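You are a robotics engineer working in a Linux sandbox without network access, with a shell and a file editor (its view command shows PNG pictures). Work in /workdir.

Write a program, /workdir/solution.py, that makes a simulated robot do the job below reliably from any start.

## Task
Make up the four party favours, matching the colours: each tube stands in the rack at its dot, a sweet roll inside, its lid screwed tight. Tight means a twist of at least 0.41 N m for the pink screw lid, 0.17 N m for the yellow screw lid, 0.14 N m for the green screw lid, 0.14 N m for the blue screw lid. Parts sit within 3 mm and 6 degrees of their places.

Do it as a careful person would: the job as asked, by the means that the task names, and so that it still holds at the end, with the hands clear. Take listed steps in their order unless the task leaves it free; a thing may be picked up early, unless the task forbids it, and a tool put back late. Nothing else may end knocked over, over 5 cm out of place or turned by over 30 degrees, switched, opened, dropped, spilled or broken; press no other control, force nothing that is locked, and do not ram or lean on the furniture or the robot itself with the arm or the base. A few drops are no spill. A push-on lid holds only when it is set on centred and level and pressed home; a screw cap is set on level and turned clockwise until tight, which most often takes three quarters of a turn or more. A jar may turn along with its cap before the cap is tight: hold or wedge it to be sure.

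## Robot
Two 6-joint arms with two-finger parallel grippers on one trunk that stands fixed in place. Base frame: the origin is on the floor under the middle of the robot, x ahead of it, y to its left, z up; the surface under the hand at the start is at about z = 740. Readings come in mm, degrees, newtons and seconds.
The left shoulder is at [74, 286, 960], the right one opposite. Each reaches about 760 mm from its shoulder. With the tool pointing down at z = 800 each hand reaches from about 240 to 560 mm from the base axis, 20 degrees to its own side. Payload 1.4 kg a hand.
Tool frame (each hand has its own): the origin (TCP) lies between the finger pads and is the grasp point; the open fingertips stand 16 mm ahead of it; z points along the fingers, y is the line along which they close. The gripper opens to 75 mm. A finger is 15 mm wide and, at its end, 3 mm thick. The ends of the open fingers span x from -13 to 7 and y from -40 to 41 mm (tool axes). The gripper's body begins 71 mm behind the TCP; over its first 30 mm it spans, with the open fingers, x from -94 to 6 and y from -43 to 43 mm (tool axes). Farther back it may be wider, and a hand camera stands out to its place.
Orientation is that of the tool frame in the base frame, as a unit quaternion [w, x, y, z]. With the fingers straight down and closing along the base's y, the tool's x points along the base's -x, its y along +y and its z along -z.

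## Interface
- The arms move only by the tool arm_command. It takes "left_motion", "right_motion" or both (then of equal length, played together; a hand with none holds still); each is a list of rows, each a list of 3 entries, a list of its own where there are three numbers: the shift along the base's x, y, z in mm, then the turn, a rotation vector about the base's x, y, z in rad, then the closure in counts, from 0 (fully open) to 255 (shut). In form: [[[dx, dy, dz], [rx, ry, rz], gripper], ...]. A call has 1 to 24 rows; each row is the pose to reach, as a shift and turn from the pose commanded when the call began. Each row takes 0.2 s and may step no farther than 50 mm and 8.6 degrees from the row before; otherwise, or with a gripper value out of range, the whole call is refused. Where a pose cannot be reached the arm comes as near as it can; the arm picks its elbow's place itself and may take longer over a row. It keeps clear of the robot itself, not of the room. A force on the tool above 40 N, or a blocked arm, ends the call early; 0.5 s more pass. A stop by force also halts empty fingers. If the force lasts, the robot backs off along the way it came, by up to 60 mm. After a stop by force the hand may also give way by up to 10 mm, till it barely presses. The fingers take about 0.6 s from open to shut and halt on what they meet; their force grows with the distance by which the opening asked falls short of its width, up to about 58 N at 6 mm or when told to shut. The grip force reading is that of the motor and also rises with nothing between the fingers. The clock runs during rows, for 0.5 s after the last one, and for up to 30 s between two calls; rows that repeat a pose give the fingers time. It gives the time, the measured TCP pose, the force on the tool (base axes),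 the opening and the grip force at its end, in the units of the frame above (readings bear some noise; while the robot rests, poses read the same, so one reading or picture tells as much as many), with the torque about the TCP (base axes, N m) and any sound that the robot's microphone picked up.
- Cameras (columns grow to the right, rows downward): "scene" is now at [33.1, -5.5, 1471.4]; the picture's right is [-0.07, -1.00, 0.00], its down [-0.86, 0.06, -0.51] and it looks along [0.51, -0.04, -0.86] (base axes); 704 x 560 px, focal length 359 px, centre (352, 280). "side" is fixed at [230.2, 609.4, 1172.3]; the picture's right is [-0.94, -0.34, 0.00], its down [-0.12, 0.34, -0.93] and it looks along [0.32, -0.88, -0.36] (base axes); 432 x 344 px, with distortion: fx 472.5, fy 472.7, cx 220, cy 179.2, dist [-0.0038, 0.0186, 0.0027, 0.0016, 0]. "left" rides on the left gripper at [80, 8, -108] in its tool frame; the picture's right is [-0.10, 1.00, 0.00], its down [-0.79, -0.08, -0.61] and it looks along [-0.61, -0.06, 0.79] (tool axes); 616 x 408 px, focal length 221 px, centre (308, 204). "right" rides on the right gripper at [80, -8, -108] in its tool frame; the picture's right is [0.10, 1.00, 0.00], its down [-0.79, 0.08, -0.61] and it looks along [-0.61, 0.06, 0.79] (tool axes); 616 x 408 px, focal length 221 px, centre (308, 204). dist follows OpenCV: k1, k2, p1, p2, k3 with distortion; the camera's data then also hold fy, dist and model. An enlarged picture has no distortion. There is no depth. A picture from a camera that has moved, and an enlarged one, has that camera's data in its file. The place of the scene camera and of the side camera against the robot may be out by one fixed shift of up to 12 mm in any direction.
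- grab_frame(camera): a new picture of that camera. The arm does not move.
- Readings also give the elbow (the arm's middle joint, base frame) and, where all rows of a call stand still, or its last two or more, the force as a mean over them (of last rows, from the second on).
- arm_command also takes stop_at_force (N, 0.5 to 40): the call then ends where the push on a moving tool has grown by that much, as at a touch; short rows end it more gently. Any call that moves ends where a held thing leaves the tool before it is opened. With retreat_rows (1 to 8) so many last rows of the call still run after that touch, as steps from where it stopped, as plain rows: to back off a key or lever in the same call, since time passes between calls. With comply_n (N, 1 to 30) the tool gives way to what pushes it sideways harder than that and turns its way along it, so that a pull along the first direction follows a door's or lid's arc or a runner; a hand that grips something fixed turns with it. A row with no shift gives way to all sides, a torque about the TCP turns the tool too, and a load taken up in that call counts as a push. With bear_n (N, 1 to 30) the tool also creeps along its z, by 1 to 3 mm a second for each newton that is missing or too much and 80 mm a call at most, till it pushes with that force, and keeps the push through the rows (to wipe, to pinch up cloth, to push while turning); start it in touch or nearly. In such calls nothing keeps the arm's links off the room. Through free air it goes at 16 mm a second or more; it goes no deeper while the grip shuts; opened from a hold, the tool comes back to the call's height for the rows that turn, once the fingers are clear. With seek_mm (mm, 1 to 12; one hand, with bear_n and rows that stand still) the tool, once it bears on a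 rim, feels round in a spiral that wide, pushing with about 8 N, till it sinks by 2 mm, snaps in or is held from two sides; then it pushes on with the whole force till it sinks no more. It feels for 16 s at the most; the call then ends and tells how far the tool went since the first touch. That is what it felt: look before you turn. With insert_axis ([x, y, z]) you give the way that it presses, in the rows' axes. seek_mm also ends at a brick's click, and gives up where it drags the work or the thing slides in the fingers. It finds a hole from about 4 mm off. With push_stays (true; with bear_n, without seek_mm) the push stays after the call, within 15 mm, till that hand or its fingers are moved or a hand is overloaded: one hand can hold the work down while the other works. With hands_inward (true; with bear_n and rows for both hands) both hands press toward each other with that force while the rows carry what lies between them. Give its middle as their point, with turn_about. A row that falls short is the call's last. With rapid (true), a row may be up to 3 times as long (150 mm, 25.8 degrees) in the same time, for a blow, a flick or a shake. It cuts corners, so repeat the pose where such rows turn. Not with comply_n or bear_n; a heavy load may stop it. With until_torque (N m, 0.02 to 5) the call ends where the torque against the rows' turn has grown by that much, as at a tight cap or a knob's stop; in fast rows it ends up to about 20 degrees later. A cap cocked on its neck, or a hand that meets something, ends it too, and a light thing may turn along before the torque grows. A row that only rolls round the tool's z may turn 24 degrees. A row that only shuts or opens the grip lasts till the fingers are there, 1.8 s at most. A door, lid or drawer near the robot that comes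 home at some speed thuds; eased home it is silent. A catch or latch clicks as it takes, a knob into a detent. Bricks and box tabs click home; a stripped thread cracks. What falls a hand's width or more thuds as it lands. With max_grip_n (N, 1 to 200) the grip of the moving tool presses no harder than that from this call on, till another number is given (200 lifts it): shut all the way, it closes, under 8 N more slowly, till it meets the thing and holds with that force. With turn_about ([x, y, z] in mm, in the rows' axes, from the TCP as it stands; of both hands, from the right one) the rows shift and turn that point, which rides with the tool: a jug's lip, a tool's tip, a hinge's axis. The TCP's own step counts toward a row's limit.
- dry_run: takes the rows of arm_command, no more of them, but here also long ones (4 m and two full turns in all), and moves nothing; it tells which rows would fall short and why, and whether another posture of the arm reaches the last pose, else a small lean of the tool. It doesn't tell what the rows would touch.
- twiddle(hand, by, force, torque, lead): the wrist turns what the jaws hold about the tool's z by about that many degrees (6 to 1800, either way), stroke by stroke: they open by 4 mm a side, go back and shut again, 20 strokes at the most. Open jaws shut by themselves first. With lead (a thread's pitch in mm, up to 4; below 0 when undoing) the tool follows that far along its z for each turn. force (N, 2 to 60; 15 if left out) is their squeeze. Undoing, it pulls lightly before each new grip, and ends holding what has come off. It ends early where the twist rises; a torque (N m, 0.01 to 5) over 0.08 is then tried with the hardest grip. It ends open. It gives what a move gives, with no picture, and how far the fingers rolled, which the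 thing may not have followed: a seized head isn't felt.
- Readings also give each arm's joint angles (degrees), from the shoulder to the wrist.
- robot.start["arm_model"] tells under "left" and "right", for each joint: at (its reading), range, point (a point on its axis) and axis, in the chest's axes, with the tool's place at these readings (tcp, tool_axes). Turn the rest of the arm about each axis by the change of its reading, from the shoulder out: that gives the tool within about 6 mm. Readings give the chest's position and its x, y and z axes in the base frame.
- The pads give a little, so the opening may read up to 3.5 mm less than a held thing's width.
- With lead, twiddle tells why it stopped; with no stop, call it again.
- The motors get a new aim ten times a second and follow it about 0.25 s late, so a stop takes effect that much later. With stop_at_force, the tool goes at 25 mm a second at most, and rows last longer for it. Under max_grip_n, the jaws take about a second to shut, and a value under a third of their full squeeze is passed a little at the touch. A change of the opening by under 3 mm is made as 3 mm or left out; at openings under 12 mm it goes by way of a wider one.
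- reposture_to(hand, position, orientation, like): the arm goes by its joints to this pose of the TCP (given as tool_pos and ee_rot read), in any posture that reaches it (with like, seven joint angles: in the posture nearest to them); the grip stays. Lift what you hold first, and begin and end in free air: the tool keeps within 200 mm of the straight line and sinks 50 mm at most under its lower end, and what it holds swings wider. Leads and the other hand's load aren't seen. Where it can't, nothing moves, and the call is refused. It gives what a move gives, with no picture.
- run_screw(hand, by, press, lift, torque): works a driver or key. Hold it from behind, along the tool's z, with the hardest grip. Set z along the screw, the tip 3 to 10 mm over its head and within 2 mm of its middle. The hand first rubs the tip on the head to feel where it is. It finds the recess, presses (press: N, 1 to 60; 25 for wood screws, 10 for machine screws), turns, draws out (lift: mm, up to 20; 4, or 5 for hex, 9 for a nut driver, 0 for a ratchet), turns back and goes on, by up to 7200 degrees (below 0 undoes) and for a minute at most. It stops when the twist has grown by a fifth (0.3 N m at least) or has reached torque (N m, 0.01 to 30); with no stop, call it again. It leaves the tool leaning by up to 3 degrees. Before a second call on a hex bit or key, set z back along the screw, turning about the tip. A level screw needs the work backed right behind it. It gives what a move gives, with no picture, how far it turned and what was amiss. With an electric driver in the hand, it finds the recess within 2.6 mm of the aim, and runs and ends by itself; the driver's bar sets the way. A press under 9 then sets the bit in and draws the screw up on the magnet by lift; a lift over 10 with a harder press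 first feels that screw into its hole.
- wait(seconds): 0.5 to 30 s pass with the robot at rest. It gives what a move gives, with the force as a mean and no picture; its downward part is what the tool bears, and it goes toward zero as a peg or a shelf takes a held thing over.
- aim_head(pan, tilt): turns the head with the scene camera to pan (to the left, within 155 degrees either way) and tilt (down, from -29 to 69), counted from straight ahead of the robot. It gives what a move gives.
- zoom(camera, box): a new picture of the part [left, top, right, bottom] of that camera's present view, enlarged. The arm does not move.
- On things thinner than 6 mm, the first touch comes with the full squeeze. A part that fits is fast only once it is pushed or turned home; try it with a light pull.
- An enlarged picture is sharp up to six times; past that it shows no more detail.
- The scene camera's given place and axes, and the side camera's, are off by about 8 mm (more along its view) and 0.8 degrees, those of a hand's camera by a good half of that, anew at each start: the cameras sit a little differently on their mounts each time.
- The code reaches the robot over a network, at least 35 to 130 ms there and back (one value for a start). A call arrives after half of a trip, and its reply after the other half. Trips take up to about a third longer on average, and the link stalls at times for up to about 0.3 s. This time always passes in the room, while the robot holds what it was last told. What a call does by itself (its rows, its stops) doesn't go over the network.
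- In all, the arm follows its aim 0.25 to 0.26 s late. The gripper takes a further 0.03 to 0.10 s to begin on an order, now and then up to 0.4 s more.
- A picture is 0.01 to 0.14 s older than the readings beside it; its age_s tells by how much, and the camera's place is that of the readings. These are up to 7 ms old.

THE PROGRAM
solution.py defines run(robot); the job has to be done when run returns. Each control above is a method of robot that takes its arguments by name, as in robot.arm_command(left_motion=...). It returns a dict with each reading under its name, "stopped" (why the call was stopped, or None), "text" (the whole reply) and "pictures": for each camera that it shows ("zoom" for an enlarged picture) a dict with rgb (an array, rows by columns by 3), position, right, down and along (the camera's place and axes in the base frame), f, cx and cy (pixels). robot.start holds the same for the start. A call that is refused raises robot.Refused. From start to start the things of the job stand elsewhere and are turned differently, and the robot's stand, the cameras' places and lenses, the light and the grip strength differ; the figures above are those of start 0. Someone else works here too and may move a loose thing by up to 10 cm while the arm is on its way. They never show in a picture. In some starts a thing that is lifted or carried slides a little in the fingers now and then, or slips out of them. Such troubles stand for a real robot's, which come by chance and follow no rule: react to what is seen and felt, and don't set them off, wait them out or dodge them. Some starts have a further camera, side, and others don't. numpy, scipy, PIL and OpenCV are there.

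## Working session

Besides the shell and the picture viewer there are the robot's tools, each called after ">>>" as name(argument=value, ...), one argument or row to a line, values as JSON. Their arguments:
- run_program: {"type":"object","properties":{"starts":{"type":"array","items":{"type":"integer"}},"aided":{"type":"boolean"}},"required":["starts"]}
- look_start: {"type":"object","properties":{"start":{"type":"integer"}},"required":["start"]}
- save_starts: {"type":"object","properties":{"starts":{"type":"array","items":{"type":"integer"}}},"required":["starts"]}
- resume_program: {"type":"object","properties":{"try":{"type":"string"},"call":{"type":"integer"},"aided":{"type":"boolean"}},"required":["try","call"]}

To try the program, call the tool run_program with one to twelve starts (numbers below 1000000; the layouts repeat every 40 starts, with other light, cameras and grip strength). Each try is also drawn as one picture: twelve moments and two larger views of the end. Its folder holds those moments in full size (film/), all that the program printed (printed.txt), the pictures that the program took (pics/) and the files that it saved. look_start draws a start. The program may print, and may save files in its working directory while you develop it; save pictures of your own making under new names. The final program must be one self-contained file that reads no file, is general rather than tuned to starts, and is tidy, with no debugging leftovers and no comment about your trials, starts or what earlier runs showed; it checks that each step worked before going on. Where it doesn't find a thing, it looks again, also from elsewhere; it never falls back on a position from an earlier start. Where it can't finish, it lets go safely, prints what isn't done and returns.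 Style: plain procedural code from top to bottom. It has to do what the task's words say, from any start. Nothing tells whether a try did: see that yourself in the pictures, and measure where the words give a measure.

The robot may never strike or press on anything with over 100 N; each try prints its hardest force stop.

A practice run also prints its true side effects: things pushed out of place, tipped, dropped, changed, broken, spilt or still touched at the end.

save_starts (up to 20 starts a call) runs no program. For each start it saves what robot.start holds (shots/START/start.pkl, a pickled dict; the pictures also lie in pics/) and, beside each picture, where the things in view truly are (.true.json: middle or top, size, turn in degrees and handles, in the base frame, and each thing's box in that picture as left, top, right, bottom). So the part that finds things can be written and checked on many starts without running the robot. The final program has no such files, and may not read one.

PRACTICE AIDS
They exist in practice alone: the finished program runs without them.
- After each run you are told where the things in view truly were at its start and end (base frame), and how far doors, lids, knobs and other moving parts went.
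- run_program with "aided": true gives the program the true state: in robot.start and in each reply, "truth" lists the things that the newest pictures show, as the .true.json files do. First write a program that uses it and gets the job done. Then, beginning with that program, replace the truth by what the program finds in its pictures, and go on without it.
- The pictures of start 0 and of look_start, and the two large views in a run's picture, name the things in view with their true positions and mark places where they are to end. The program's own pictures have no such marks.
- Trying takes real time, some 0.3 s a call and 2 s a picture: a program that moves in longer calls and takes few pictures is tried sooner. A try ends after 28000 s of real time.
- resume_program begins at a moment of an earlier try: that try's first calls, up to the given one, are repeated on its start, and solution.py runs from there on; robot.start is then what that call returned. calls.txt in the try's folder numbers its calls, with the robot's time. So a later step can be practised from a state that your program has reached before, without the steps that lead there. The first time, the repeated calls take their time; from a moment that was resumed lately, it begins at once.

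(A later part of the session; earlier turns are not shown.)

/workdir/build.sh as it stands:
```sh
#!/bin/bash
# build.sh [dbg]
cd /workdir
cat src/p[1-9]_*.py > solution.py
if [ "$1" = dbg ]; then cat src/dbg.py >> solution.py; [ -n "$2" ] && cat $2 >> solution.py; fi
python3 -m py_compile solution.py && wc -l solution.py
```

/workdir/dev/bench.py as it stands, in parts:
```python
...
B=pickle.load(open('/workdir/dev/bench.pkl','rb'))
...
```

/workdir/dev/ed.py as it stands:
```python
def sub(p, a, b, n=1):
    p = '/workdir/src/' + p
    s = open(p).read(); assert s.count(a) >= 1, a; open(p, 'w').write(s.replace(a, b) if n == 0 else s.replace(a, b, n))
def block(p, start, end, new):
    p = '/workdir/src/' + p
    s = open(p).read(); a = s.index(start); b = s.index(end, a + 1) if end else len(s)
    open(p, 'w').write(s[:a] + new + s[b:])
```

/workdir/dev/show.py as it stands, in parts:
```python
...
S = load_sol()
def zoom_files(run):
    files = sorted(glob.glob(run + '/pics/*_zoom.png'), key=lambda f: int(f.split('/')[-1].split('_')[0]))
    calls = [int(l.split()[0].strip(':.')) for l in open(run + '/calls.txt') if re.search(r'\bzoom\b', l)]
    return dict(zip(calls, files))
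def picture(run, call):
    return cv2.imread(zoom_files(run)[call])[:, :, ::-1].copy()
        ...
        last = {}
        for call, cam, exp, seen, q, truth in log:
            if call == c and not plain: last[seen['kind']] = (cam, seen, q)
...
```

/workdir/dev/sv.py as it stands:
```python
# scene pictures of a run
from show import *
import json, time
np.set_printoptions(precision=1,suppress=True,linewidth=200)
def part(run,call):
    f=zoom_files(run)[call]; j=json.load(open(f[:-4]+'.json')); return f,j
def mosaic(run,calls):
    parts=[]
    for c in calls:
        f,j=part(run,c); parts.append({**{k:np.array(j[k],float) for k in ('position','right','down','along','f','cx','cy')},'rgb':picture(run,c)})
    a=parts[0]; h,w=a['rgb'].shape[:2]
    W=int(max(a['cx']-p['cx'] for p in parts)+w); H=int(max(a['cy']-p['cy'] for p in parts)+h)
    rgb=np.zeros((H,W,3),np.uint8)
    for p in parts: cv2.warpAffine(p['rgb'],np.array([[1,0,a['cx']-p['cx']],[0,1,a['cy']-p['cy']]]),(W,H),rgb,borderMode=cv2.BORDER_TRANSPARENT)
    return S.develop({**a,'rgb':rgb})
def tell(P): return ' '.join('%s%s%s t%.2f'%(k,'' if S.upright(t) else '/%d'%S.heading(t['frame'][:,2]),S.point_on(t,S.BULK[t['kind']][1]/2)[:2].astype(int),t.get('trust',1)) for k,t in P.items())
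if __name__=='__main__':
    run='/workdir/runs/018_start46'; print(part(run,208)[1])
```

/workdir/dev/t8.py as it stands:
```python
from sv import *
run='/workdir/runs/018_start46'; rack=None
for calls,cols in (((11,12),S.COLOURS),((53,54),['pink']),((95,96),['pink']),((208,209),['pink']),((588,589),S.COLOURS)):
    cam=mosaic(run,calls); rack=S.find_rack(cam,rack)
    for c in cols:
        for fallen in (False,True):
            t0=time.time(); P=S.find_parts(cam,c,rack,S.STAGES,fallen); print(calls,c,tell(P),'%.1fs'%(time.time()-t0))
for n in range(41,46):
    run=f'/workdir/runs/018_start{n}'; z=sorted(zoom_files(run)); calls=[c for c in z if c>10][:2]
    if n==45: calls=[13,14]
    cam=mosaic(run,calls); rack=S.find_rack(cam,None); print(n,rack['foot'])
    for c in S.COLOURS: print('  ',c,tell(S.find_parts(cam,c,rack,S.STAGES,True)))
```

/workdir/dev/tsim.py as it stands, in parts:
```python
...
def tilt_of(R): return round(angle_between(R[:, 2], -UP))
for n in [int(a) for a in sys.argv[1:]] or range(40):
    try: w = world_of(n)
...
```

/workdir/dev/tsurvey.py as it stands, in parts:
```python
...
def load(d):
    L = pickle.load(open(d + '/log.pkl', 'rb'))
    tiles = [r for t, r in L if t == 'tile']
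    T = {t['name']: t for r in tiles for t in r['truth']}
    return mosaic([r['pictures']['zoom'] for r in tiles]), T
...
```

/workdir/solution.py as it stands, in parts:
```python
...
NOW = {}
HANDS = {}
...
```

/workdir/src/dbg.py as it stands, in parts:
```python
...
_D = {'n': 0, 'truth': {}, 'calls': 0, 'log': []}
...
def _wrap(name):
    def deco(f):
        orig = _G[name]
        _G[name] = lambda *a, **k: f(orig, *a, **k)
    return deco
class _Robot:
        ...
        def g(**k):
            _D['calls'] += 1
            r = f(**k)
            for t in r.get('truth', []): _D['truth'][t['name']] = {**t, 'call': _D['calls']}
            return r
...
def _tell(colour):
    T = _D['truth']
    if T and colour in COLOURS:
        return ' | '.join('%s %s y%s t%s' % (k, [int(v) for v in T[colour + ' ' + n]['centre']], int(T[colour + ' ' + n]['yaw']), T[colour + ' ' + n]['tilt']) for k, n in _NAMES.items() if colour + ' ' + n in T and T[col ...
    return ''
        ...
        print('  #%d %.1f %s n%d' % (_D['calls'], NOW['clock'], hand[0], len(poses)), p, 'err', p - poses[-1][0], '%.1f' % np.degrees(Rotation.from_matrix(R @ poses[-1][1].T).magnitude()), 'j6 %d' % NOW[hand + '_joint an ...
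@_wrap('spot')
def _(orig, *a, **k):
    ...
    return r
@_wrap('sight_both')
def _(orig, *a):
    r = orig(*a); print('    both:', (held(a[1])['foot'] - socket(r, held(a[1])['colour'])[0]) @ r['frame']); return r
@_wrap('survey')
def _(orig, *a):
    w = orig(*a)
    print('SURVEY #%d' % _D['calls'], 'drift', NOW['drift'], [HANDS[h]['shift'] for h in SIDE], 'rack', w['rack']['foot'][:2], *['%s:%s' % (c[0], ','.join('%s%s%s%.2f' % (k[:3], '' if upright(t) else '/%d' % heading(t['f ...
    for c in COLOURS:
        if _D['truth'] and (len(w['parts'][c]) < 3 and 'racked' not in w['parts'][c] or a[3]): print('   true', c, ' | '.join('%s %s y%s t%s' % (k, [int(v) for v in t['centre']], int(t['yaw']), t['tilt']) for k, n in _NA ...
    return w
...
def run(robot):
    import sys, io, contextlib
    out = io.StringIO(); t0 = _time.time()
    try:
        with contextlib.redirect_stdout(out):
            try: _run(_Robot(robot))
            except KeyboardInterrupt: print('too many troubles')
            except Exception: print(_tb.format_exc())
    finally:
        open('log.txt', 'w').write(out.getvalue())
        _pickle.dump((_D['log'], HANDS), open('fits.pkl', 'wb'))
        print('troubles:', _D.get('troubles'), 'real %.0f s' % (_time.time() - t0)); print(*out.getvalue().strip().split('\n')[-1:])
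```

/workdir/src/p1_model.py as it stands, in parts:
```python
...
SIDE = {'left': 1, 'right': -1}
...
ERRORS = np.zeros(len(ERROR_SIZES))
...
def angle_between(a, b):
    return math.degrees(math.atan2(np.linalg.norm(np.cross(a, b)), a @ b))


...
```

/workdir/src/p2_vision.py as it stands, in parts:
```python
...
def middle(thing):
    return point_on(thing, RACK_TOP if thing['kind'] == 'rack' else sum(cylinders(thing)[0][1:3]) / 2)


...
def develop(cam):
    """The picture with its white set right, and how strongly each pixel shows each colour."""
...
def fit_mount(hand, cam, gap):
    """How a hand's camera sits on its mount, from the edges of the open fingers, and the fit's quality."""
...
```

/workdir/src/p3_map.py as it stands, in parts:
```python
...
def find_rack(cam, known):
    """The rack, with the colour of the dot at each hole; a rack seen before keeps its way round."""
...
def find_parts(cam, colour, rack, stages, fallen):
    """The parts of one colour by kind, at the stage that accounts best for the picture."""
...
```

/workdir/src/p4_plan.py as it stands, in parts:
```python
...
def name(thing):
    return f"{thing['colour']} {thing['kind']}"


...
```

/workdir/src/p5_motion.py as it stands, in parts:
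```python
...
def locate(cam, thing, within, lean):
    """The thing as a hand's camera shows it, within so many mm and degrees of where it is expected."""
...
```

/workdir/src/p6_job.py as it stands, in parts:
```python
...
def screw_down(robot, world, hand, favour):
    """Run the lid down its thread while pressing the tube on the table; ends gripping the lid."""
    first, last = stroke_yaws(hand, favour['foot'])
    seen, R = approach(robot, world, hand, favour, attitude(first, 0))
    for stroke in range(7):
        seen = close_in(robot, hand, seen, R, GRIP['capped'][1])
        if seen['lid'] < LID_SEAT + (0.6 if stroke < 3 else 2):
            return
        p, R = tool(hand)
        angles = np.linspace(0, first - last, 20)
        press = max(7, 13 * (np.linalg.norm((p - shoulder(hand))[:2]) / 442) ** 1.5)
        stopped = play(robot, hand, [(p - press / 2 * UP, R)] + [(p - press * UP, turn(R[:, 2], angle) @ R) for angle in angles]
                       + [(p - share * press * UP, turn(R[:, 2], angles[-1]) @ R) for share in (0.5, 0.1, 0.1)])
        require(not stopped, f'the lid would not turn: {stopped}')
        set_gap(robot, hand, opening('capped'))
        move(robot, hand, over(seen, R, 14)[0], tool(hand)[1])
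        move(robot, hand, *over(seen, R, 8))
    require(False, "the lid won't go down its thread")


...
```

```bash
cd /workdir/dev; python3 - <<'E'
from ed import *
block('dbg.py',"@_wrap('spot')","@_wrap('sight_both')",'''@_wrap('locate')
def _(orig, cam, thing, within, lean):
    try: return orig(cam, thing, within, lean)
    finally:
        s, q = locate.last, locate.q
        print('    fit #%d %s %s q%.2f' % (_D['calls'], s['colour'], s['kind'], q), s['foot'], 'moved', middle(s) - middle(thing), 'lean', np.degrees(s['frame'][:2, 2]), 'lid %.1f' % s['lid'] if s['kind'] == 'capped' else '', _tell(s['colour']))
        _D['log'].append((_D['calls'], {k: cam[k] for k in ('position', 'right', 'down', 'along', 'f', 'cx', 'cy')}, thing, s, q, dict(_D['truth']), (within, lean)))
@_wrap('learn')
def _(orig, hand, mapped, seen):
    r = orig(hand, mapped, seen); print('    learn', hand[0], name(mapped), middle(seen) - middle(mapped), '->', middle(r) - middle(mapped), np.degrees(r['frame'][:2, 2])); return r
@_wrap('sink')
def _(orig, *a):
    r = orig(*a); print('    sunk', a[3], 'free' if r[1] else 'CAUGHT'); return r
''')
sub('dbg.py',"'drift', NOW['drift'], [HANDS[h]['shift'] for h in SIDE], ","")
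sub('dbg.py',"def _(orig, *a):\n    r = orig(*a); print('    both:'","def _(orig, *a):\n    r = orig(*a); print('    both:'")
sub('dbg.py',"_pickle.dump((_D['log'], HANDS)","print('errors', ERRORS[:6], ERRORS[15:21], ERRORS[30:]); _pickle.dump((_D['log'], HANDS, ERRORS)")
s=open('show.py').read().replace("for call, cam, exp, seen, q, truth in log","for call, cam, exp, seen, q, truth, *_ in log"); open('show.py','w').write(s)
s=open('tsim.py').read().replace("for n in [","locate.q=0\nfor n in ["); open('tsim.py','w').write(s)
E
cd ..; ./build.sh dbg; cd dev; export OMP_NUM_THREADS=1 OPENBLAS_NUM_THREADS=1; (timeout 560 python3 -u tsim.py $(seq 0 19) > ts1.txt 2>&1 &  timeout 560 python3 -u tsim.py $(seq 20 39) > ts2.txt 2>&1; wait); cat ts1.txt ts2.txt | awk '{print $1,$2,$3,NF-3}' | tr '\n' ';'; head -4 ts1.txt
```

```text
1612 solution.py
0 OK 7s 18;1 OK 10s 20;2 OK 6s 19;3 OK 6s 17;4 OK 5s 18;5 OK 4s 17;6 OK 4s 18;7 OK 9s 20;8 OK 4s 19;9 OK 7s 19;10 OK 4s 18;11 OK 6s 19;12 OK 3s 16;13 OK 9s 19;14 OK 3s 17;15 OK 5s 19;16 OK 5s 18;17 OK 8s 19;18 OK 3s 16;19 OK 5s 18;20 OK 5s 20;21 OK 7s 17;22 OK 5s 17;23 OK 8s 19;24 OK 5s 18;25 OK 8s 19;26 OK 7s 19;27 OK 6s 20;28 OK 5s 18;29 OK 3s 16;30 OK 6s 18;31 OK 8s 20;32 OK 6s 18;33 OK 7s 19;34 OK 5s 18;35 OK 5s 19;36 OK 5s 19;37 OK 5s 17;38 OK 6s 18;39 OK 6s 19;0 OK 7s p.rR30/27 p.lR10/16 Sl[885,80] p.cR30/21 g.rR10/23 g.lR0/12 Sl[885,90] g.cR40/55 b.t>L20/61 b.rR20/64 b.lL0/20 Sl[855,100] b.cL40/15 y.r>R0/77 y.rL10/61 y.lL30/50 Sl[870,80] y.cR40/10
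1 OK 10s y.t>L10/23 g.rR30/20 g.lL10/19 Sl[855,100] g.cR40/34 b.t>L10/37 b.rR0/22 b.lR0/22 Sr[870,80] b.cR40/22 p.r>R0/21 p.rL0/65 p.lL30/18 Sl[855,100] p.cL40/43 y.r>R0/45 y.rL0/65 y.lL0/38 Sl[855,100] y.cL40/9
2 OK 6s p.rR30/24 p.lR30/12 Sl[855,80] p.cL40/29 y.t>L30/24 y.rR20/30 y.lR0/16 Sl[855,90] y.cR58/18 g.t>L10/24 g.rR20/45 g.lL30/16 Sl[855,90] g.cR50/18 b.t>L10/47 b.rR10/57 b.lL0/72 Sl[855,100] b.cR50/18
3 OK 6s p.rR10/19 p.lR0/17 Sl[855,100] p.cL40/37 g.rR30/40 g.lL10/18 Sl[855,100] g.cR30/45 b.rR30/19 b.lR20/25 Sl[855,80] b.cR30/18 y.r>R0/56 y.rL0/82 y.lL10/19 Sl[855,100] y.cR40/13
```

```bash
cd /workdir/dev; export OMP_NUM_THREADS=1 OPENBLAS_NUM_THREADS=1; cat > t9.py <<'E'
from sv import *
for run in sorted(glob.glob('/workdir/runs/021*')):
    H=pickle.load(open(run+'/fits.pkl','rb'))[1]; z=sorted(zoom_files(run)); L=open(run+'/log.txt').read()
    f,j=part(run,z[0]); cam=S.develop({**{k:np.array(j[k],float) for k in ('position','right','down','along','f','cx','cy')},'rgb':picture(run,z[0])})
    hand='left' if j['position'][1]>0 else 'right'; x,q=S.fit_mount(hand,cam,75.0)
    n=int(re.search(r'SURVEY #(\d+)',L).group(1)); calls=[c for c in z if c<=n and part(run,c)[1]['position'][2]>1300][:2]
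    cam=mosaic(run,calls); rack=S.find_rack(cam,None); P={c:S.find_parts(cam,c,rack,S.STAGES,False) for c in S.COLOURS}
    old=[float(v) for v in re.findall(r'\](\d\.\d\d)',re.search(r'SURVEY.*',L).group(0))]; new=[t['trust'] for p in P.values() for t in p.values()]
    print(run[-2:],'mount %.2f'%q,x[:3]-H[hand]['mount'][:3],len(new),'trust old %.2f %.2f new %.2f %.2f'%(min(old),np.mean(old),min(new),np.mean(new)))
E
python3 t9.py > a.txt & python3 t8.py | head -16 | cut -c1-150; wait; cat a.txt; python3 - <<'E'
from bench import *
ids=[i for i,e in enumerate(B) if 'capped' in e['things'] and len(e['things'])==1 and not (e['run']=='45' and e['call']>740)]
res=run(ids); g=collections.defaultdict(list)
for i,o in res:
    o=o.get('capped'); 
    if o and o['seen']:
        t=B[i]['truth'].get(o['seen']['colour']+' screw lid')
        if t and S.angle_between(B[i]['R'][:,2],-S.UP)<12: g[t['centre'][2]-o['true']['centre'][2]+36].append(o['seen']['lid'])
for k in sorted(g): print(k,len(g[k]),np.percentile(g[k],[0,10,50,90,100]))
E
```

```text
(11, 12) pink lid[ 497 -165] t0.79 roll[ 534 -224] t0.67 tube[393  10] t0.76 0.4s
(11, 12) pink lid[ 497 -165] t0.79 roll[ 534 -224] t0.67 tube[393  10] t0.76 2.5s
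(11, 12) yellow lid[484 -24] t0.89 roll[ 385 -236] t0.55 tube[534 139] t0.75 0.3s
(11, 12) yellow lid[484 -24] t0.89 roll[ 385 -236] t0.55 tube[534 139] t0.75 1.8s
(11, 12) green lid[ 463 -257] t0.91 roll[549 -59] t0.66 tube[416 120] t0.79 0.4s
(11, 12) green lid[ 463 -257] t0.91 roll[549 -59] t0.66 tube[416 120] t0.79 2.2s
(11, 12) blue lid[ 424 -141] t0.91 roll[ 520 -290] t0.62 tube[555  82] t0.80 0.3s
(11, 12) blue lid[ 424 -141] t0.91 roll[ 520 -290] t0.62 tube[555  82] t0.80 2.2s
(53, 54) pink lid[ 497 -165] t0.81 filled[393  10] t0.57 0.3s
(53, 54) pink lid[ 497 -165] t0.81 filled[393  10] t0.57 2.0s
(95, 96) pink capped[393  11] t0.84 0.2s
(95, 96) pink capped[393  11] t0.84 1.6s
(208, 209) pink capped/-56[ 451 -128] t0.62 1.6s
(208, 209) pink capped/-56[ 451 -128] t0.62 1.5s
(588, 589) pink capped/-56[ 450 -128] t0.62 1.7s
(588, 589) pink capped/-56[ 450 -128] t0.62 1.6s
40 mount 0.77 [ 0.  -0.  -0.1] 12 trust old 0.64 0.73 new 0.64 0.73
41 mount 0.86 [-0. -0. -0.] 12 trust old 0.79 0.86 new 0.79 0.86
42 mount 0.73 [ 0.1  0.1 -0.2] 12 trust old 0.51 0.74 new 0.51 0.74
43 mount 0.85 [-0.  -0.  -0.2] 12 trust old 0.42 0.60 new 0.42 0.61
44 mount 0.89 [-0.  0.  0.] 12 trust old 0.52 0.70 new 0.52 0.70
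45 mount 0.91 [-0.  0. -0.] 12 trust old 0.59 0.72 new 0.44 0.71
46 mount 0.78 [-0.1 -0.   0.2] 12 trust old 0.65 0.77 new 0.62 0.76
47 mount 0.89 [ 0.1  0.  -0.2] 12 trust old 0.73 0.84 new 0.73 0.84
75.0 26 [75.1 75.4 75.7 76.  76.4]
76.0 46 [74.5 75.3 76.  76.5 77.1]
77.0 31 [76.5 76.8 77.3 77.7 78.4]
78.0 17 [77.5 78.2 78.7 78.9 79.1]
79.0 7 [78.3 78.4 78.7 79.1 79.2]
80.0 46 [79.5 79.8 80.2 80.6 80.8]
```

```bash
cd /workdir; sed -i 's/LID_SEAT + (0.6 if stroke < 3 else 2)/LID_SEAT + (0.9 if stroke < 3 else 2)/' src/p6_job.py; ./build.sh dbg; rm -rf runs/00* runs/01[0-7]*
```

```text
1612 solution.py
```

>>> run_program(
  starts=[41,48,49,50,51,52,53,54],
  aided=true,
)

```text
start 41: the program ran to its end; ended at 1511 s after 984 calls; force stops 0; side effects: none; picture: runs/022_start41/film.png
truly, at the start (base frame, mm): brown favour rack middle [599.0, 26.0, 757.0], turned -93.0 degrees; pink banded tube middle [436.0, 135.0, 785.0], turned -132.0 degrees; pink sweet roll middle [490.0, -190.0, 778.0], turned 39.0 degrees; yellow banded tube middle [513.0, 205.0, 785.0], turned 59.0 degrees; yellow sweet roll middle [462.0, -138.0, 778.0], turned 130.0 degrees; green banded tube middle [374.0, 108.0, 785.0], turned 104.0 degrees; green sweet roll middle [519.0, -124.0, 778.0], turned -105.0 degrees; blue banded tube middle [506.0, 128.0, 785.0], turned -15.0 degrees; blue sweet roll middle [353.0, -142.0, 778.0], turned 118.0 degrees; pink screw lid middle [493.0, -40.0, 749.0], turned -84.0 degrees; yellow screw lid middle [444.0, 39.0, 749.0], turned -68.0 degrees; green screw lid middle [419.0, -37.0, 749.0], turned -145.0 degrees; blue screw lid middle [351.0, 24.0, 749.0], turned -102.0 degrees; pink soap box middle [408.0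, 310.0, 756.0], turned -90.0 degrees; blue yo-yo box middle [393.0, 405.0, 758.0], turned -90.0 degrees; green crayon box middle [513.0, 375.0, 753.0], turned -90.0 degrees
truly, at the end (base frame, mm): brown favour rack middle [598.0, 27.0, 757.0], turned -93.0 degrees; pink banded tube middle [602.0, 125.0, 793.0], turned 160.0 degrees; pink sweet roll middle [601.0, 123.0, 790.0], turned 18.0 degrees; yellow banded tube middle [600.0, 59.0, 793.0], turned 12.0 degrees; yellow sweet roll middle [600.0, 62.0, 790.0], turned 145.0 degrees; green banded tube middle [597.0, -7.0, 793.0], turned 20.0 degrees; green sweet roll middle [596.0, -5.0, 790.0], turned 176.0 degrees; blue banded tube middle [593.0, -73.0, 793.0], turned -92.0 degrees; blue sweet roll middle [593.0, -71.0, 790.0], turned 71.0 degrees; pink screw lid middle [602.0, 125.0, 832.0], turned 56.0 degrees; yellow screw lid middle [600.0, 59.0, 832.0], turned 76.0 degrees; green screw lid middle [597.0, -7.0, 832.0], turned -25.0 degrees; blue screw lid middle [593.0, -73.0, 832.0], turned 2.0 degrees; blue yo-yo box middle [393.0, 405.0, 758.0], turned -90.0 degrees; pink soap box middle [408.0, 310.0, 756.0], turned -90.0 degrees; brown shipping box right bottom flap middle [401.0, 555.0, 744.0], turned to -0.0 degrees (shut 90.0, open 0.0)
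truly, parts that move: brown shipping box right bottom flap turns from 90 (shut) to 0 (open) degrees: -0 at the start, -0 to -0 on the way, -0 at the end
errors [-0.2 -0.1 -0.1  1.1 -1.8 -0.1] [ 0.1  0.3  0.1  5.5 -0.8 -0.8] [25.3  4.6]
troubles: ["#16 the yellow tube isn't where it was", "#27 the green tube isn't where it was", "#28 the pink tube isn't where it was", "#29 the blue tube isn't where it was", "#33 the blue tube isn't where it was", "#931 the brown rack isn't where it was"] real 1462 s
All four favours are tight and stand in the rack.

start 48: the program ran to its end; ended at 1433 s after 879 calls; force stops 0; side effects: none; picture: runs/022_start48/film.png
truly, at the start (base frame, mm): brown favour rack middle [613.0, -181.0, 757.0], turned 90.0 degrees; pink banded tube middle [435.0, 7.0, 785.0], turned -43.0 degrees; pink sweet roll middle [426.0, -217.0, 778.0], turned 163.0 degrees; yellow banded tube middle [518.0, 157.0, 785.0], turned 110.0 degrees; yellow sweet roll middle [410.0, -300.0, 778.0], turned -27.0 degrees; green banded tube middle [440.0, 76.0, 785.0], turned 97.0 degrees; green sweet roll middle [475.0, -246.0, 778.0], turned 84.0 degrees; blue banded tube middle [535.0, 45.0, 785.0], turned -131.0 degrees; blue sweet roll middle [365.0, -192.0, 778.0], turned -34.0 degrees; pink screw lid middle [511.0, -169.0, 749.0], turned -91.0 degrees; yellow screw lid middle [511.0, -87.0, 749.0], turned -56.0 degrees; green screw lid middle [406.0, -101.0, 749.0], turned 105.0 degrees; blue screw lid middle [367.0, 24.0, 749.0], turned -115.0 degrees; brown shipping box back bottom flap middle [397.0, 485.0, 751.0], turned to 0.0 degrees (shut 90.0, open 0.0); brown shipping box right bottom flap middle [401.0, 455.0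, 744.0], turned to -0.0 degrees (shut 90.0, open 0.0); blue yo-yo box middle [393.0, 305.0, 758.0], turned -90.0 degrees
truly, at the end (base frame, mm): brown favour rack middle [612.0, -181.0, 757.0], turned 90.0 degrees; pink banded tube middle [612.0, -281.0, 793.0], turned -146.0 degrees; pink sweet roll middle [612.0, -283.0, 790.0], turned 76.0 degrees; yellow banded tube middle [613.0, -215.0, 793.0], turned -70.0 degrees; yellow sweet roll middle [613.0, -217.0, 790.0], turned -146.0 degrees; green banded tube middle [612.0, -148.0, 793.0], turned 13.0 degrees; green sweet roll middle [613.0, -150.0, 790.0], turned 27.0 degrees; blue banded tube middle [613.0, -82.0, 793.0], turned 133.0 degrees; blue sweet roll middle [612.0, -84.0, 790.0], turned -92.0 degrees; pink screw lid middle [612.0, -281.0, 832.0], turned -18.0 degrees; yellow screw lid middle [613.0, -215.0, 832.0], turned -18.0 degrees; green screw lid middle [612.0, -148.0, 832.0], turned -137.0 degrees; blue screw lid middle [613.0, -82.0, 832.0], turned -18.0 degrees; brown shipping box back bottom flap middle [397.0, 485.0, 751.0], turned to 0.0 degrees (shut 90.0, open 0.0); blue yo-yo box middle [393.0, 305.0, 758.0], turned -90.0 degrees; brown shipping box back wall middle [483.0, 485.0, 751.0], turned to 178.0 degrees (shut 90.0, open 0.0)
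truly, parts that move: brown shipping box back bottom flap turns from 90 (shut) to 0 (open) degrees: 0 at the start, 0 to 0 on the way, 0 at the end; brown shipping box right bottom flap turns from 90 (shut) to 0 (open) degrees: -0 at the start, -0 to -0 on the way, -0 at the end; brown shipping box back wall turns from 90 (shut) to 0 (open) degrees: 178 at the start, 178 to 178 on the way, 178 at the end
errors [ 0.2  0.1  0.   2.6  0.2 -2.2] [-0.1  0.3  0.1  3.5 -1.   1.5] [22.7 -1.3]
troubles: ["#28 the green tube isn't where it was", "#612 the brown rack isn't where it was", "#839 the brown rack isn't where it was"] real 1300 s
All four favours are tight and stand in the rack.

start 49: the program ran to its end; ended at 1325 s after 854 calls; force stops 0; side effects: none; picture: runs/022_start49/film.png
truly, at the start (base frame, mm): brown favour rack middle [597.0, -78.0, 757.0], turned -89.0 degrees; pink banded tube middle [370.0, 27.0, 785.0], turned -119.0 degrees; pink sweet roll middle [438.0, -277.0, 778.0], turned 74.0 degrees; yellow banded tube middle [569.0, 162.0, 785.0], turned 26.0 degrees; yellow sweet roll middle [394.0, -233.0, 778.0], turned -170.0 degrees; green banded tube middle [430.0, 132.0, 785.0], turned -163.0 degrees; green sweet roll middle [520.0, -208.0, 778.0], turned -55.0 degrees; blue banded tube middle [489.0, 105.0, 785.0], turned -7.0 degrees; blue sweet roll middle [343.0, -293.0, 778.0], turned 49.0 degrees; pink screw lid middle [500.0, -66.0, 749.0], turned -96.0 degrees; yellow screw lid middle [497.0, 27.0, 749.0], turned 180.0 degrees; green screw lid middle [493.0, -284.0, 749.0], turned -22.0 degrees; blue screw lid middle [417.0, -81.0, 749.0], turned 147.0 degrees; brown shipping box back bottom flap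 middle [397.0, 485.0, 751.0], turned to 0.0 degrees (shut 90.0, open 0.0); brown shipping box right bottom flap middle [401.0, 455.0, 744.0], turned to -0.0 degrees (shut 90.0, open 0.0); blue yo-yo box middle [393.0, 305.0, 758.0], turned -90.0 degrees
truly, at the end (base frame, mm): brown favour rack middle [592.0, -81.0, 757.0], turned -90.0 degrees; pink banded tube middle [592.0, 18.0, 793.0], turned 175.0 degrees; pink sweet roll middle [592.0, 19.0, 790.0], turned 57.0 degrees; yellow banded tube middle [592.0, -48.0, 793.0], turned -59.0 degrees; yellow sweet roll middle [595.0, -48.0, 790.0], turned 176.0 degrees; green banded tube middle [593.0, -114.0, 793.0], turned 72.0 degrees; green sweet roll middle [593.0, -111.0, 790.0], turned -142.0 degrees; blue banded tube middle [593.0, -180.0, 793.0], turned -113.0 degrees; blue sweet roll middle [592.0, -182.0, 790.0], turned -19.0 degrees; pink screw lid middle [592.0, 18.0, 832.0], turned 51.0 degrees; yellow screw lid middle [592.0, -48.0, 832.0], turned -44.0 degrees; green screw lid middle [593.0, -114.0, 832.0], turned 81.0 degrees; blue screw lid middle [593.0, -180.0, 832.0], turned -162.0 degrees; brown shipping box back bottom flap middle [397.0, 485.0, 751.0], turned to 0.0 degrees (shut 90.0, open 0.0); brown shipping box right bottom flap middle [401.0, 455.0, 744.0], turned to -0.0 degrees (shut 90.0, open 0.0); blue yo-yo box middle [393.0, 305.0, 758.0], turned -90.0 degrees
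truly, parts that move: brown shipping box back bottom flap turns from 90 (shut) to 0 (open) degrees: 0 at the start, 0 to 0 on the way, 0 at the end; brown shipping box right bottom flap turns from 90 (shut) to 0 (open) degrees: -0 at the start, -0 to -0 on the way, -0 at the end
errors [ 0.3 -0.  -0.  -0.7  0.5 -1.8] [ 0.3  0.2 -0.  -0.8 -1.3 -0. ] [-4.7 -7. ]
troubles: ["#27 the pink tube isn't where it was", "#28 the green tube isn't where it was", "#33 the blue tube isn't where it was", "#271 the yellow lid isn't where it was"] real 1272 s
All four favours are tight and stand in the rack.

start 50: the program ran to its end; ended at 1416 s after 793 calls; force stops 0; side effects: favour lid yellow is still touched; picture: runs/022_start50/film.png
truly, at the start (base frame, mm): brown favour rack middle [478.0, -142.0, 757.0], turned -95.0 degrees; pink banded tube middle [323.0, 60.0, 785.0], turned -49.0 degrees; pink sweet roll middle [488.0, -311.0, 778.0], turned 148.0 degrees; yellow banded tube middle [385.0, 65.0, 785.0], turned -108.0 degrees; yellow sweet roll middle [374.0, -281.0, 778.0], turned -138.0 degrees; green banded tube middle [488.0, 173.0, 785.0], turned 170.0 degrees; green sweet roll middle [403.0, -233.0, 778.0], turned -86.0 degrees; blue banded tube middle [453.0, 45.0, 785.0], turned -77.0 degrees; blue sweet roll middle [259.0, -312.0, 778.0], turned 145.0 degrees; pink screw lid middle [372.0, -149.0, 749.0], turned -100.0 degrees; yellow screw lid middle [383.0, -73.0, 749.0], turned -95.0 degrees; green screw lid middle [265.0, -220.0, 749.0], turned -53.0 degrees; blue screw lid middle [280.0, -121.0, 749.0], turned -51.0 degrees; pink soap box middle [308.0, 210.0, 756.0], turned -90.0 degrees; blue yo-yo box middle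 [293.0, 305.0, 758.0], turned -90.0 degrees; green crayon box middle [413.0, 275.0, 753.0], turned -90.0 degrees
truly, at the end (base frame, mm): brown favour rack middle [478.0, -142.0, 757.0], turned -95.0 degrees; pink banded tube middle [488.0, -43.0, 793.0], turned 170.0 degrees; pink sweet roll middle [485.0, -42.0, 790.0], turned -68.0 degrees; yellow banded tube middle [409.0, 431.0, 851.0], turned -171.0 degrees; yellow sweet roll middle [410.0, 429.0, 848.0], turned -99.0 degrees; green banded tube middle [476.0, -176.0, 793.0], turned 24.0 degrees; green sweet roll middle [474.0, -177.0, 790.0], turned -161.0 degrees; blue banded tube middle [518.0, 29.0, 757.0], turned -105.0 degrees; blue sweet roll middle [259.0, -312.0, 778.0], turned 145.0 degrees; pink screw lid middle [488.0, -43.0, 832.0], turned -27.0 degrees; yellow screw lid middle [408.0, 431.0, 891.0], turned 174.0 degrees; green screw lid middle [476.0, -176.0, 832.0], turned 30.0 degrees; blue screw lid middle [280.0, -121.0, 749.0], turned -51.0 degrees; brown shipping box right wall middle [383.0, 455.0, 744.0], turned to 2.0 degrees (shut 90.0, open 0.0); brown shipping box back wall middle [383.0, 485.0, 751.0], turned to 178.0 degrees (shut 90.0, open 0.0); brown shipping box right top flap middle [465.0, 455.0, 744.0], turned to -0.0 degrees (shut 90.0, open 0.0)
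truly, parts that move: brown shipping box back bottom flap turns from 90 (shut) to 0 (open) degrees: 0 at the start, 0 to 0 on the way, 0 at the end; brown shipping box right bottom flap turns from 90 (shut) to 0 (open) degrees: -0 at the start, -0 to -0 on the way, -0 at the end; brown shipping box right top flap turns from 90 (shut) to 0 (open) degrees: -0 at the start, -0 to -0 on the way, -0 at the end; brown shipping box right wall turns from 90 (shut) to 0 (open) degrees: 2 at the start, 2 to 2 on the way, 2 at the end; brown shipping box back wall turns from 90 (shut) to 0 (open) degrees: 178 at the start, 178 to 178 on the way, 178 at the end
errors [-0.3 -0.2 -0.2 -0.2 -2.3 -0.9] [ 0.3  0.2 -0.2  1.6 -1.4 -5. ] [ 5.8 -9.1]
troubles: ["#35 the pink roll isn't where it was", "#38 the pink tube isn't where it was", "#39 the yellow tube isn't where it was", "#222 the brown rack isn't where it was", "#250 the brown rack isn't where it was", "#285 the brown rack isn't where it was", "#322 the brown rack isn't where it was", '#325 it slipped out of the fingers', "#590 the yellow tube isn't where it was", "#593 the yellow tube isn't where it was", "#793 the brown rack isn't where it was"] real 1369 s
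too many troubles

start 51: the program ran to its end; ended at 1495 s after 1016 calls; force stops 0; side effects: none; picture: runs/022_start51/film.png
truly, at the start (base frame, mm): brown favour rack middle [607.0, -4.0, 757.0], turned 82.0 degrees; pink banded tube middle [388.0, 41.0, 785.0], turned -162.0 degrees; pink sweet roll middle [547.0, -253.0, 778.0], turned 168.0 degrees; yellow banded tube middle [511.0, 168.0, 785.0], turned 74.0 degrees; yellow sweet roll middle [377.0, -251.0, 778.0], turned -163.0 degrees; green banded tube middle [447.0, 130.0, 785.0], turned 24.0 degrees; green sweet roll middle [496.0, -188.0, 778.0], turned -98.0 degrees; blue banded tube middle [485.0, 65.0, 785.0], turned 172.0 degrees; blue sweet roll middle [471.0, -240.0, 778.0], turned -109.0 degrees; pink screw lid middle [506.0, -91.0, 749.0], turned -114.0 degrees; yellow screw lid middle [503.0, 0.0, 749.0], turned -58.0 degrees; green screw lid middle [430.0, -104.0, 749.0], turned -115.0 degrees; blue screw lid middle [316.0, -42.0, 749.0], turned 68.0 degrees; pink soap box middle [408.0, 260.0, 756.0], turned -90.0 degrees; blue yo-yo box middle [393.0, 355.0, 758.0], turned -90.0 degrees; yellow ribbon spool middle [500.0, -642.0, 771.0], turned 176.0 degrees
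truly, at the end (base frame, mm): brown favour rack middle [607.0, -4.0, 757.0], turned 82.0 degrees; pink banded tube middle [594.0, -102.0, 793.0], turned 94.0 degrees; pink sweet roll middle [593.0, -103.0, 790.0], turned -103.0 degrees; yellow banded tube middle [603.0, -37.0, 793.0], turned -59.0 degrees; yellow sweet roll middle [604.0, -36.0, 790.0], turned 121.0 degrees; green banded tube middle [612.0, 28.0, 793.0], turned -42.0 degrees; green sweet roll middle [612.0, 29.0, 790.0], turned -102.0 degrees; blue banded tube middle [622.0, 93.0, 793.0], turned 100.0 degrees; blue sweet roll middle [619.0, 93.0, 790.0], turned -134.0 degrees; pink screw lid middle [594.0, -102.0, 832.0], turned 18.0 degrees; yellow screw lid middle [603.0, -37.0, 832.0], turned -33.0 degrees; green screw lid middle [612.0, 28.0, 832.0], turned 23.0 degrees; blue screw lid middle [622.0, 93.0, 832.0], turned -111.0 degrees; blue yo-yo box middle [393.0, 355.0, 758.0], turned -90.0 degrees; brown shipping box right bottom flap middle [401.0, 505.0, 744.0], turned to -0.0 degrees (shut 90.0, open 0.0); brown shipping box back bottom flap middle [397.0, 535.0, 751.0], turned to 0.0 degrees (shut 90.0, open 0.0)
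truly, parts that move: brown shipping box right bottom flap turns from 90 (shut) to 0 (open) degrees: -0 at the start, -0 to -0 on the way, -0 at the end; brown shipping box back bottom flap turns from 90 (shut) to 0 (open) degrees: 0 at the start, 0 to 0 on the way, 0 at the end
errors [0.3 0.1 0.1 3.6 0.6 0.4] [ 0.5  0.   0.1  2.4 -0.1 -0.3] [9.5 3.3]
troubles: ["#27 the pink tube isn't where it was", "#29 the green tube isn't where it was", '#531 the load catches on the rack'] real 1493 s
All four favours are tight and stand in the rack.

start 52: the program ran to its end; ended at 1259 s after 799 calls; force stops 0; side effects: none; picture: runs/022_start52/film.png
truly, at the start (base frame, mm): brown favour rack middle [582.0, 3.0, 757.0], turned -88.0 degrees; pink banded tube middle [361.0, 108.0, 785.0], turned -34.0 degrees; pink sweet roll middle [489.0, -146.0, 778.0], turned 41.0 degrees; yellow banded tube middle [467.0, 202.0, 785.0], turned -10.0 degrees; yellow sweet roll middle [392.0, -161.0, 778.0], turned -35.0 degrees; green banded tube middle [381.0, 230.0, 785.0], turned -61.0 degrees; green sweet roll middle [495.0, -52.0, 778.0], turned -11.0 degrees; blue banded tube middle [425.0, 111.0, 785.0], turned -111.0 degrees; blue sweet roll middle [308.0, -226.0, 778.0], turned -91.0 degrees; pink screw lid middle [411.0, -101.0, 749.0], turned -83.0 degrees; yellow screw lid middle [478.0, 20.0, 749.0], turned -105.0 degrees; green screw lid middle [393.0, 11.0, 749.0], turned 38.0 degrees; blue screw lid middle [314.0, -46.0, 749.0], turned -25.0 degrees; pink soap box middle [358.0, 310.0, 756.0], turned -90.0 degrees; blue yo-yo box middle [343.0, 405.0, 758.0], turned -90.0 degrees; green crayon box middle [463.0, 375.0, 753.0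], turned -90.0 degrees
truly, at the end (base frame, mm): brown favour rack middle [581.0, 2.0, 757.0], turned -89.0 degrees; pink banded tube middle [578.0, 100.0, 793.0], turned -103.0 degrees; pink sweet roll middle [580.0, 98.0, 790.0], turned 8.0 degrees; yellow banded tube middle [580.0, 34.0, 793.0], turned -62.0 degrees; yellow sweet roll middle [579.0, 33.0, 790.0], turned -38.0 degrees; green banded tube middle [582.0, -31.0, 793.0], turned -151.0 degrees; green sweet roll middle [582.0, -32.0, 790.0], turned -86.0 degrees; blue banded tube middle [584.0, -97.0, 793.0], turned 178.0 degrees; blue sweet roll middle [584.0, -100.0, 790.0], turned -37.0 degrees; pink screw lid middle [578.0, 100.0, 832.0], turned 95.0 degrees; yellow screw lid middle [580.0, 34.0, 832.0], turned 107.0 degrees; green screw lid middle [582.0, -31.0, 832.0], turned 152.0 degrees; blue screw lid middle [584.0, -97.0, 832.0], turned -176.0 degrees; blue yo-yo box middle [343.0, 405.0, 758.0], turned -90.0 degrees; pink soap box middle [358.0, 310.0, 756.0], turned -90.0 degrees; brown shipping box right bottom flap middle [351.0, 555.0, 744.0], turned to -0.0 degrees (shut 90.0, open 0.0)
truly, parts that move: brown shipping box right bottom flap turns from 90 (shut) to 0 (open) degrees: -0 at the start, -0 to -0 on the way, -0 at the end
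errors [-0.2  0.  -0.  -0.8 -0.7  2.7] [ 0.3  0.1 -0.   0.3  1.1 -4.1] [-6.4  9.3]
troubles: ["#27 the pink tube isn't where it was", "#28 the blue tube isn't where it was", "#29 the green tube isn't where it was", "#657 the blue lid isn't where it was"] real 1179 s
All four favours are tight and stand in the rack.

start 53: the program ran to its end; ended at 1838 s after 1237 calls; force stops 0; side effects: favour lid blue is still touched; picture: runs/022_start53/film.png
truly, at the start (base frame, mm): brown favour rack middle [646.0, 41.0, 757.0], turned 79.0 degrees; pink banded tube middle [436.0, 60.0, 785.0], turned 149.0 degrees; pink sweet roll middle [682.0, -194.0, 778.0], turned 131.0 degrees; yellow banded tube middle [495.0, 230.0, 785.0], turned 161.0 degrees; yellow sweet roll middle [460.0, -110.0, 778.0], turned -119.0 degrees; green banded tube middle [396.0, 233.0, 785.0], turned 138.0 degrees; green sweet roll middle [531.0, -211.0, 778.0], turned 111.0 degrees; blue banded tube middle [458.0, 153.0, 785.0], turned 37.0 degrees; blue sweet roll middle [453.0, -181.0, 778.0], turned 153.0 degrees; pink screw lid middle [564.0, -140.0, 749.0], turned -80.0 degrees; yellow screw lid middle [523.0, 76.0, 749.0], turned 130.0 degrees; green screw lid middle [458.0, -15.0, 749.0], turned -176.0 degrees; blue screw lid middle [389.0, -31.0, 749.0], turned -167.0 degrees; pink soap box middle [458.0, 310.0, 756.0], turned -90.0 degrees; blue yo-yo box middle [443.0, 405.0, 758.0], turned -90.0 degrees; yellow ribbon spool middle [550.0, -592.0, 771.0], turned 176.0 degrees
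truly, at the end (base frame, mm): brown favour rack middle [638.0, 37.0, 757.0], turned 77.0 degrees; pink banded tube middle [617.0, -60.0, 793.0], turned 14.0 degrees; pink sweet roll middle [617.0, -58.0, 790.0], turned 68.0 degrees; yellow banded tube middle [632.0, 4.0, 793.0], turned 174.0 degrees; yellow sweet roll middle [634.0, 3.0, 790.0], turned -70.0 degrees; green banded tube middle [646.0, 69.0, 793.0], turned 15.0 degrees; green sweet roll middle [647.0, 69.0, 790.0], turned 86.0 degrees; blue banded tube middle [661.0, 138.0, 833.0], turned -82.0 degrees; blue sweet roll middle [664.0, 138.0, 830.0], turned 67.0 degrees; pink screw lid middle [617.0, -60.0, 832.0], turned 10.0 degrees; yellow screw lid middle [632.0, 4.0, 832.0], turned 83.0 degrees; green screw lid middle [646.0, 69.0, 832.0], turned -95.0 degrees; blue screw lid middle [661.0, 138.0, 873.0], turned -82.0 degrees; address label middle [674.0, 360.0, 815.0], turned -90.0 degrees; leaflet middle [871.0, 15.0, 873.0], turned -97.0 degrees; label feeder middle [734.0, 360.0, 777.0], turned -90.0 degrees
truly, parts that move: brown shipping box right bottom flap turns from 90 (shut) to 0 (open) degrees: -0 at the start, -0 to -0 on the way, -0 at the end
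errors [ 0.4  0.1 -0.1  0.6  1.5 -3.9] [ 0.3 -0.  -0.   0.4 -0.8 -0.8] [-10.1   4.8]
troubles: ["#20 the yellow tube isn't where it was", "#32 the blue tube isn't where it was", "#33 the green tube isn't where it was", "#967 the brown rack isn't where it was", "#1005 the brown rack isn't where it was", "#1039 the brown rack isn't where it was", "#1075 the brown rack isn't where it was", "#1126 the brown rack isn't where it was", "#1162 the brown rack isn't where it was", "#1207 the brown rack isn't where it was", "#1237 the brown rack isn't where it was"] real 1930 s
too many troubles

start 54: the program ran to its end; ended at 211 s after 164 calls; force stops 0; side effects: none; picture: runs/022_start54/film.png
truly, at the start (base frame, mm): brown favour rack middle [566.0, -47.0, 757.0], turned -93.0 degrees; pink banded tube middle [303.0, -2.0, 785.0], turned 153.0 degrees; pink sweet roll middle [403.0, -245.0, 778.0], turned 49.0 degrees; yellow banded tube middle [487.0, 124.0, 785.0], turned 177.0 degrees; yellow sweet roll middle [338.0, -168.0, 778.0], turned 173.0 degrees; green banded tube middle [276.0, 131.0, 785.0], turned 90.0 degrees; green sweet roll middle [444.0, -177.0, 778.0], turned 20.0 degrees; blue banded tube middle [411.0, 118.0, 785.0], turned 130.0 degrees; blue sweet roll middle [300.0, -237.0, 778.0], turned 168.0 degrees; pink screw lid middle [452.0, -112.0, 749.0], turned -62.0 degrees; yellow screw lid middle [452.0, 14.0, 749.0], turned -113.0 degrees; green screw lid middle [344.0, -103.0, 749.0], turned -113.0 degrees; blue screw lid middle [381.0, 39.0, 749.0], turned 173.0 degrees; pink soap box middle [358.0, 260.0, 756.0], turned -90.0 degrees; blue yo-yo box middle [343.0, 355.0, 758.0], turned -90.0 degrees;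 green crayon box middle [463.0, 325.0, 753.0], turned -90.0 degrees
truly, at the end (base frame, mm): brown favour rack middle [566.0, -47.0, 757.0], turned -93.0 degrees; pink banded tube middle [303.0, -2.0, 785.0], turned 153.0 degrees; pink sweet roll middle [403.0, -245.0, 778.0], turned 49.0 degrees; yellow banded tube middle [487.0, 124.0, 785.0], turned 177.0 degrees; yellow sweet roll middle [338.0, -168.0, 778.0], turned 173.0 degrees; green banded tube middle [276.0, 131.0, 785.0], turned 90.0 degrees; green sweet roll middle [444.0, -177.0, 778.0], turned 20.0 degrees; blue banded tube middle [411.0, 118.0, 785.0], turned 130.0 degrees; blue sweet roll middle [300.0, -237.0, 778.0], turned 168.0 degrees; pink screw lid middle [452.0, -112.0, 749.0], turned -62.0 degrees; yellow screw lid middle [452.0, 14.0, 749.0], turned -113.0 degrees; green screw lid middle [344.0, -103.0, 749.0], turned -113.0 degrees; blue screw lid middle [381.0, 39.0, 749.0], turned 173.0 degrees; blue yo-yo box middle [343.0, 355.0, 758.0], turned -90.0 degrees; brown shipping box right bottom flap middle [351.0, 505.0, 744.0], turned to -0.0 degrees (shut 90.0, open 0.0); brown shipping box back bottom flap middle [347.0, 535.0, 751.0], turned to 0.0 degrees (shut 90.0, open 0.0)
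truly, parts that move: brown shipping box right bottom flap turns from 90 (shut) to 0 (open) degrees: -0 at the start, -0 to -0 on the way, -0 at the end; brown shipping box back bottom flap turns from 90 (shut) to 0 (open) degrees: 0 at the start, 0 to 0 on the way, 0 at the end
errors [0. 0. 0. 0. 0. 0.] [0. 0. 0. 0. 0. 0.] [0. 0.]
troubles: ["#24 the rack isn't to be seen", "#38 the rack isn't to be seen", "#52 the rack isn't to be seen", "#66 the rack isn't to be seen", "#80 the rack isn't to be seen", "#94 the rack isn't to be seen", "#108 the rack isn't to be seen", "#122 the rack isn't to be seen", "#136 the rack isn't to be seen", "#150 the rack isn't to be seen", "#164 the rack isn't to be seen"] real 190 s
too many troubles
```

```bash
cd /workdir/dev; for r in 41 48 50 53; do grep -h -B1 "TROUBLE.*rack" ../runs/022_start$r/log.txt | grep fit | sed 's/  */ /g' | cut -c1-120 | head -4; done; python3 show.py 022_start50 4 0.62 222 250 322 793; cp m.png m1.png;  python3 show.py 022_start53 4 0.62 967 1005 1039 1075; cp m.png m2.png; python3 show.py 022_start54 4 0.62 11p 12p 20p 23p;  python3 -c "
import cv2,numpy as np; cv2.imwrite('m.png',np.vstack([cv2.imread('m1.png'),cv2.imread('m2.png'),cv2.imread('m.png')]))"
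```

```text
 fit #931 yellow capped q0.74 [614.8 65.8 767.5] moved [-2.6 4.9 0.6] lean [ 2.7 -5.4] lid 75.2 lid [605, 51, 855] y3 t6
 fit #612 green capped q0.98 [ 628.3 -150.1 802.6] moved [ 0.8 -0.7 -0. ] lean [ 0.2 -0.4] lid 75.6 lid [616, -151, 885]
 fit #839 blue capped q1.12 [631. -83.6 805.6] moved [ 0.1 -0.4 -0.2] lean [ 0. -0.] lid 75.1 lid [619, -87, 889] y-18 t
 fit #222 pink capped q1.13 [501.4 -17.4 804. ] moved [ 0.3 0.3 -0.4] lean [-0.1 0.3] lid 75.6 lid [504, -8, 887] y22 t1
 fit #250 pink capped q1.06 [500.4 -16.7 803.4] moved [ 0.2 -0.1 -0.3] lean [ 0.4 -0.3] lid 75.7 lid [510, -8, 888] y58 
 fit #285 pink capped q1.12 [500.8 -19.9 803.6] moved [ 0.2 0. -0.1] lean [0.3 0.2] lid 75.4 lid [502, -10, 887] y-74 t1
 fit #322 pink capped q1.15 [499.7 -16.8 803.2] moved [ 0.1 -0.5 -0.6] lean [ 1.6 -0.5] lid 75.1 lid [509, -9, 886] y39 
 fit #967 blue capped q1.00 [648.7 134.5 768.9] moved [ 0. -0.3 -0.1] lean [0.5 0.4] lid 75.1 lid [664, 132, 855] y-77 t
 fit #1005 blue capped q0.77 [648. 136.8 777.2] moved [-0.8 0.5 0.2] lean [-0.2 -0.1] lid 74.7 lid [662, 132, 861] y-78 
 fit #1039 blue capped q0.93 [648.9 136.4 769.5] moved [ 0.4 -0.4 0. ] lean [ 0.2 -0. ] lid 75.1 lid [663, 132, 854] y-7
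 fit #1075 blue capped q0.81 [646.8 137.7 777.3] moved [-0.7 0.8 0.1] lean [ 0.6 -0.9] lid 74.7 lid [662, 132, 861] y-78
```

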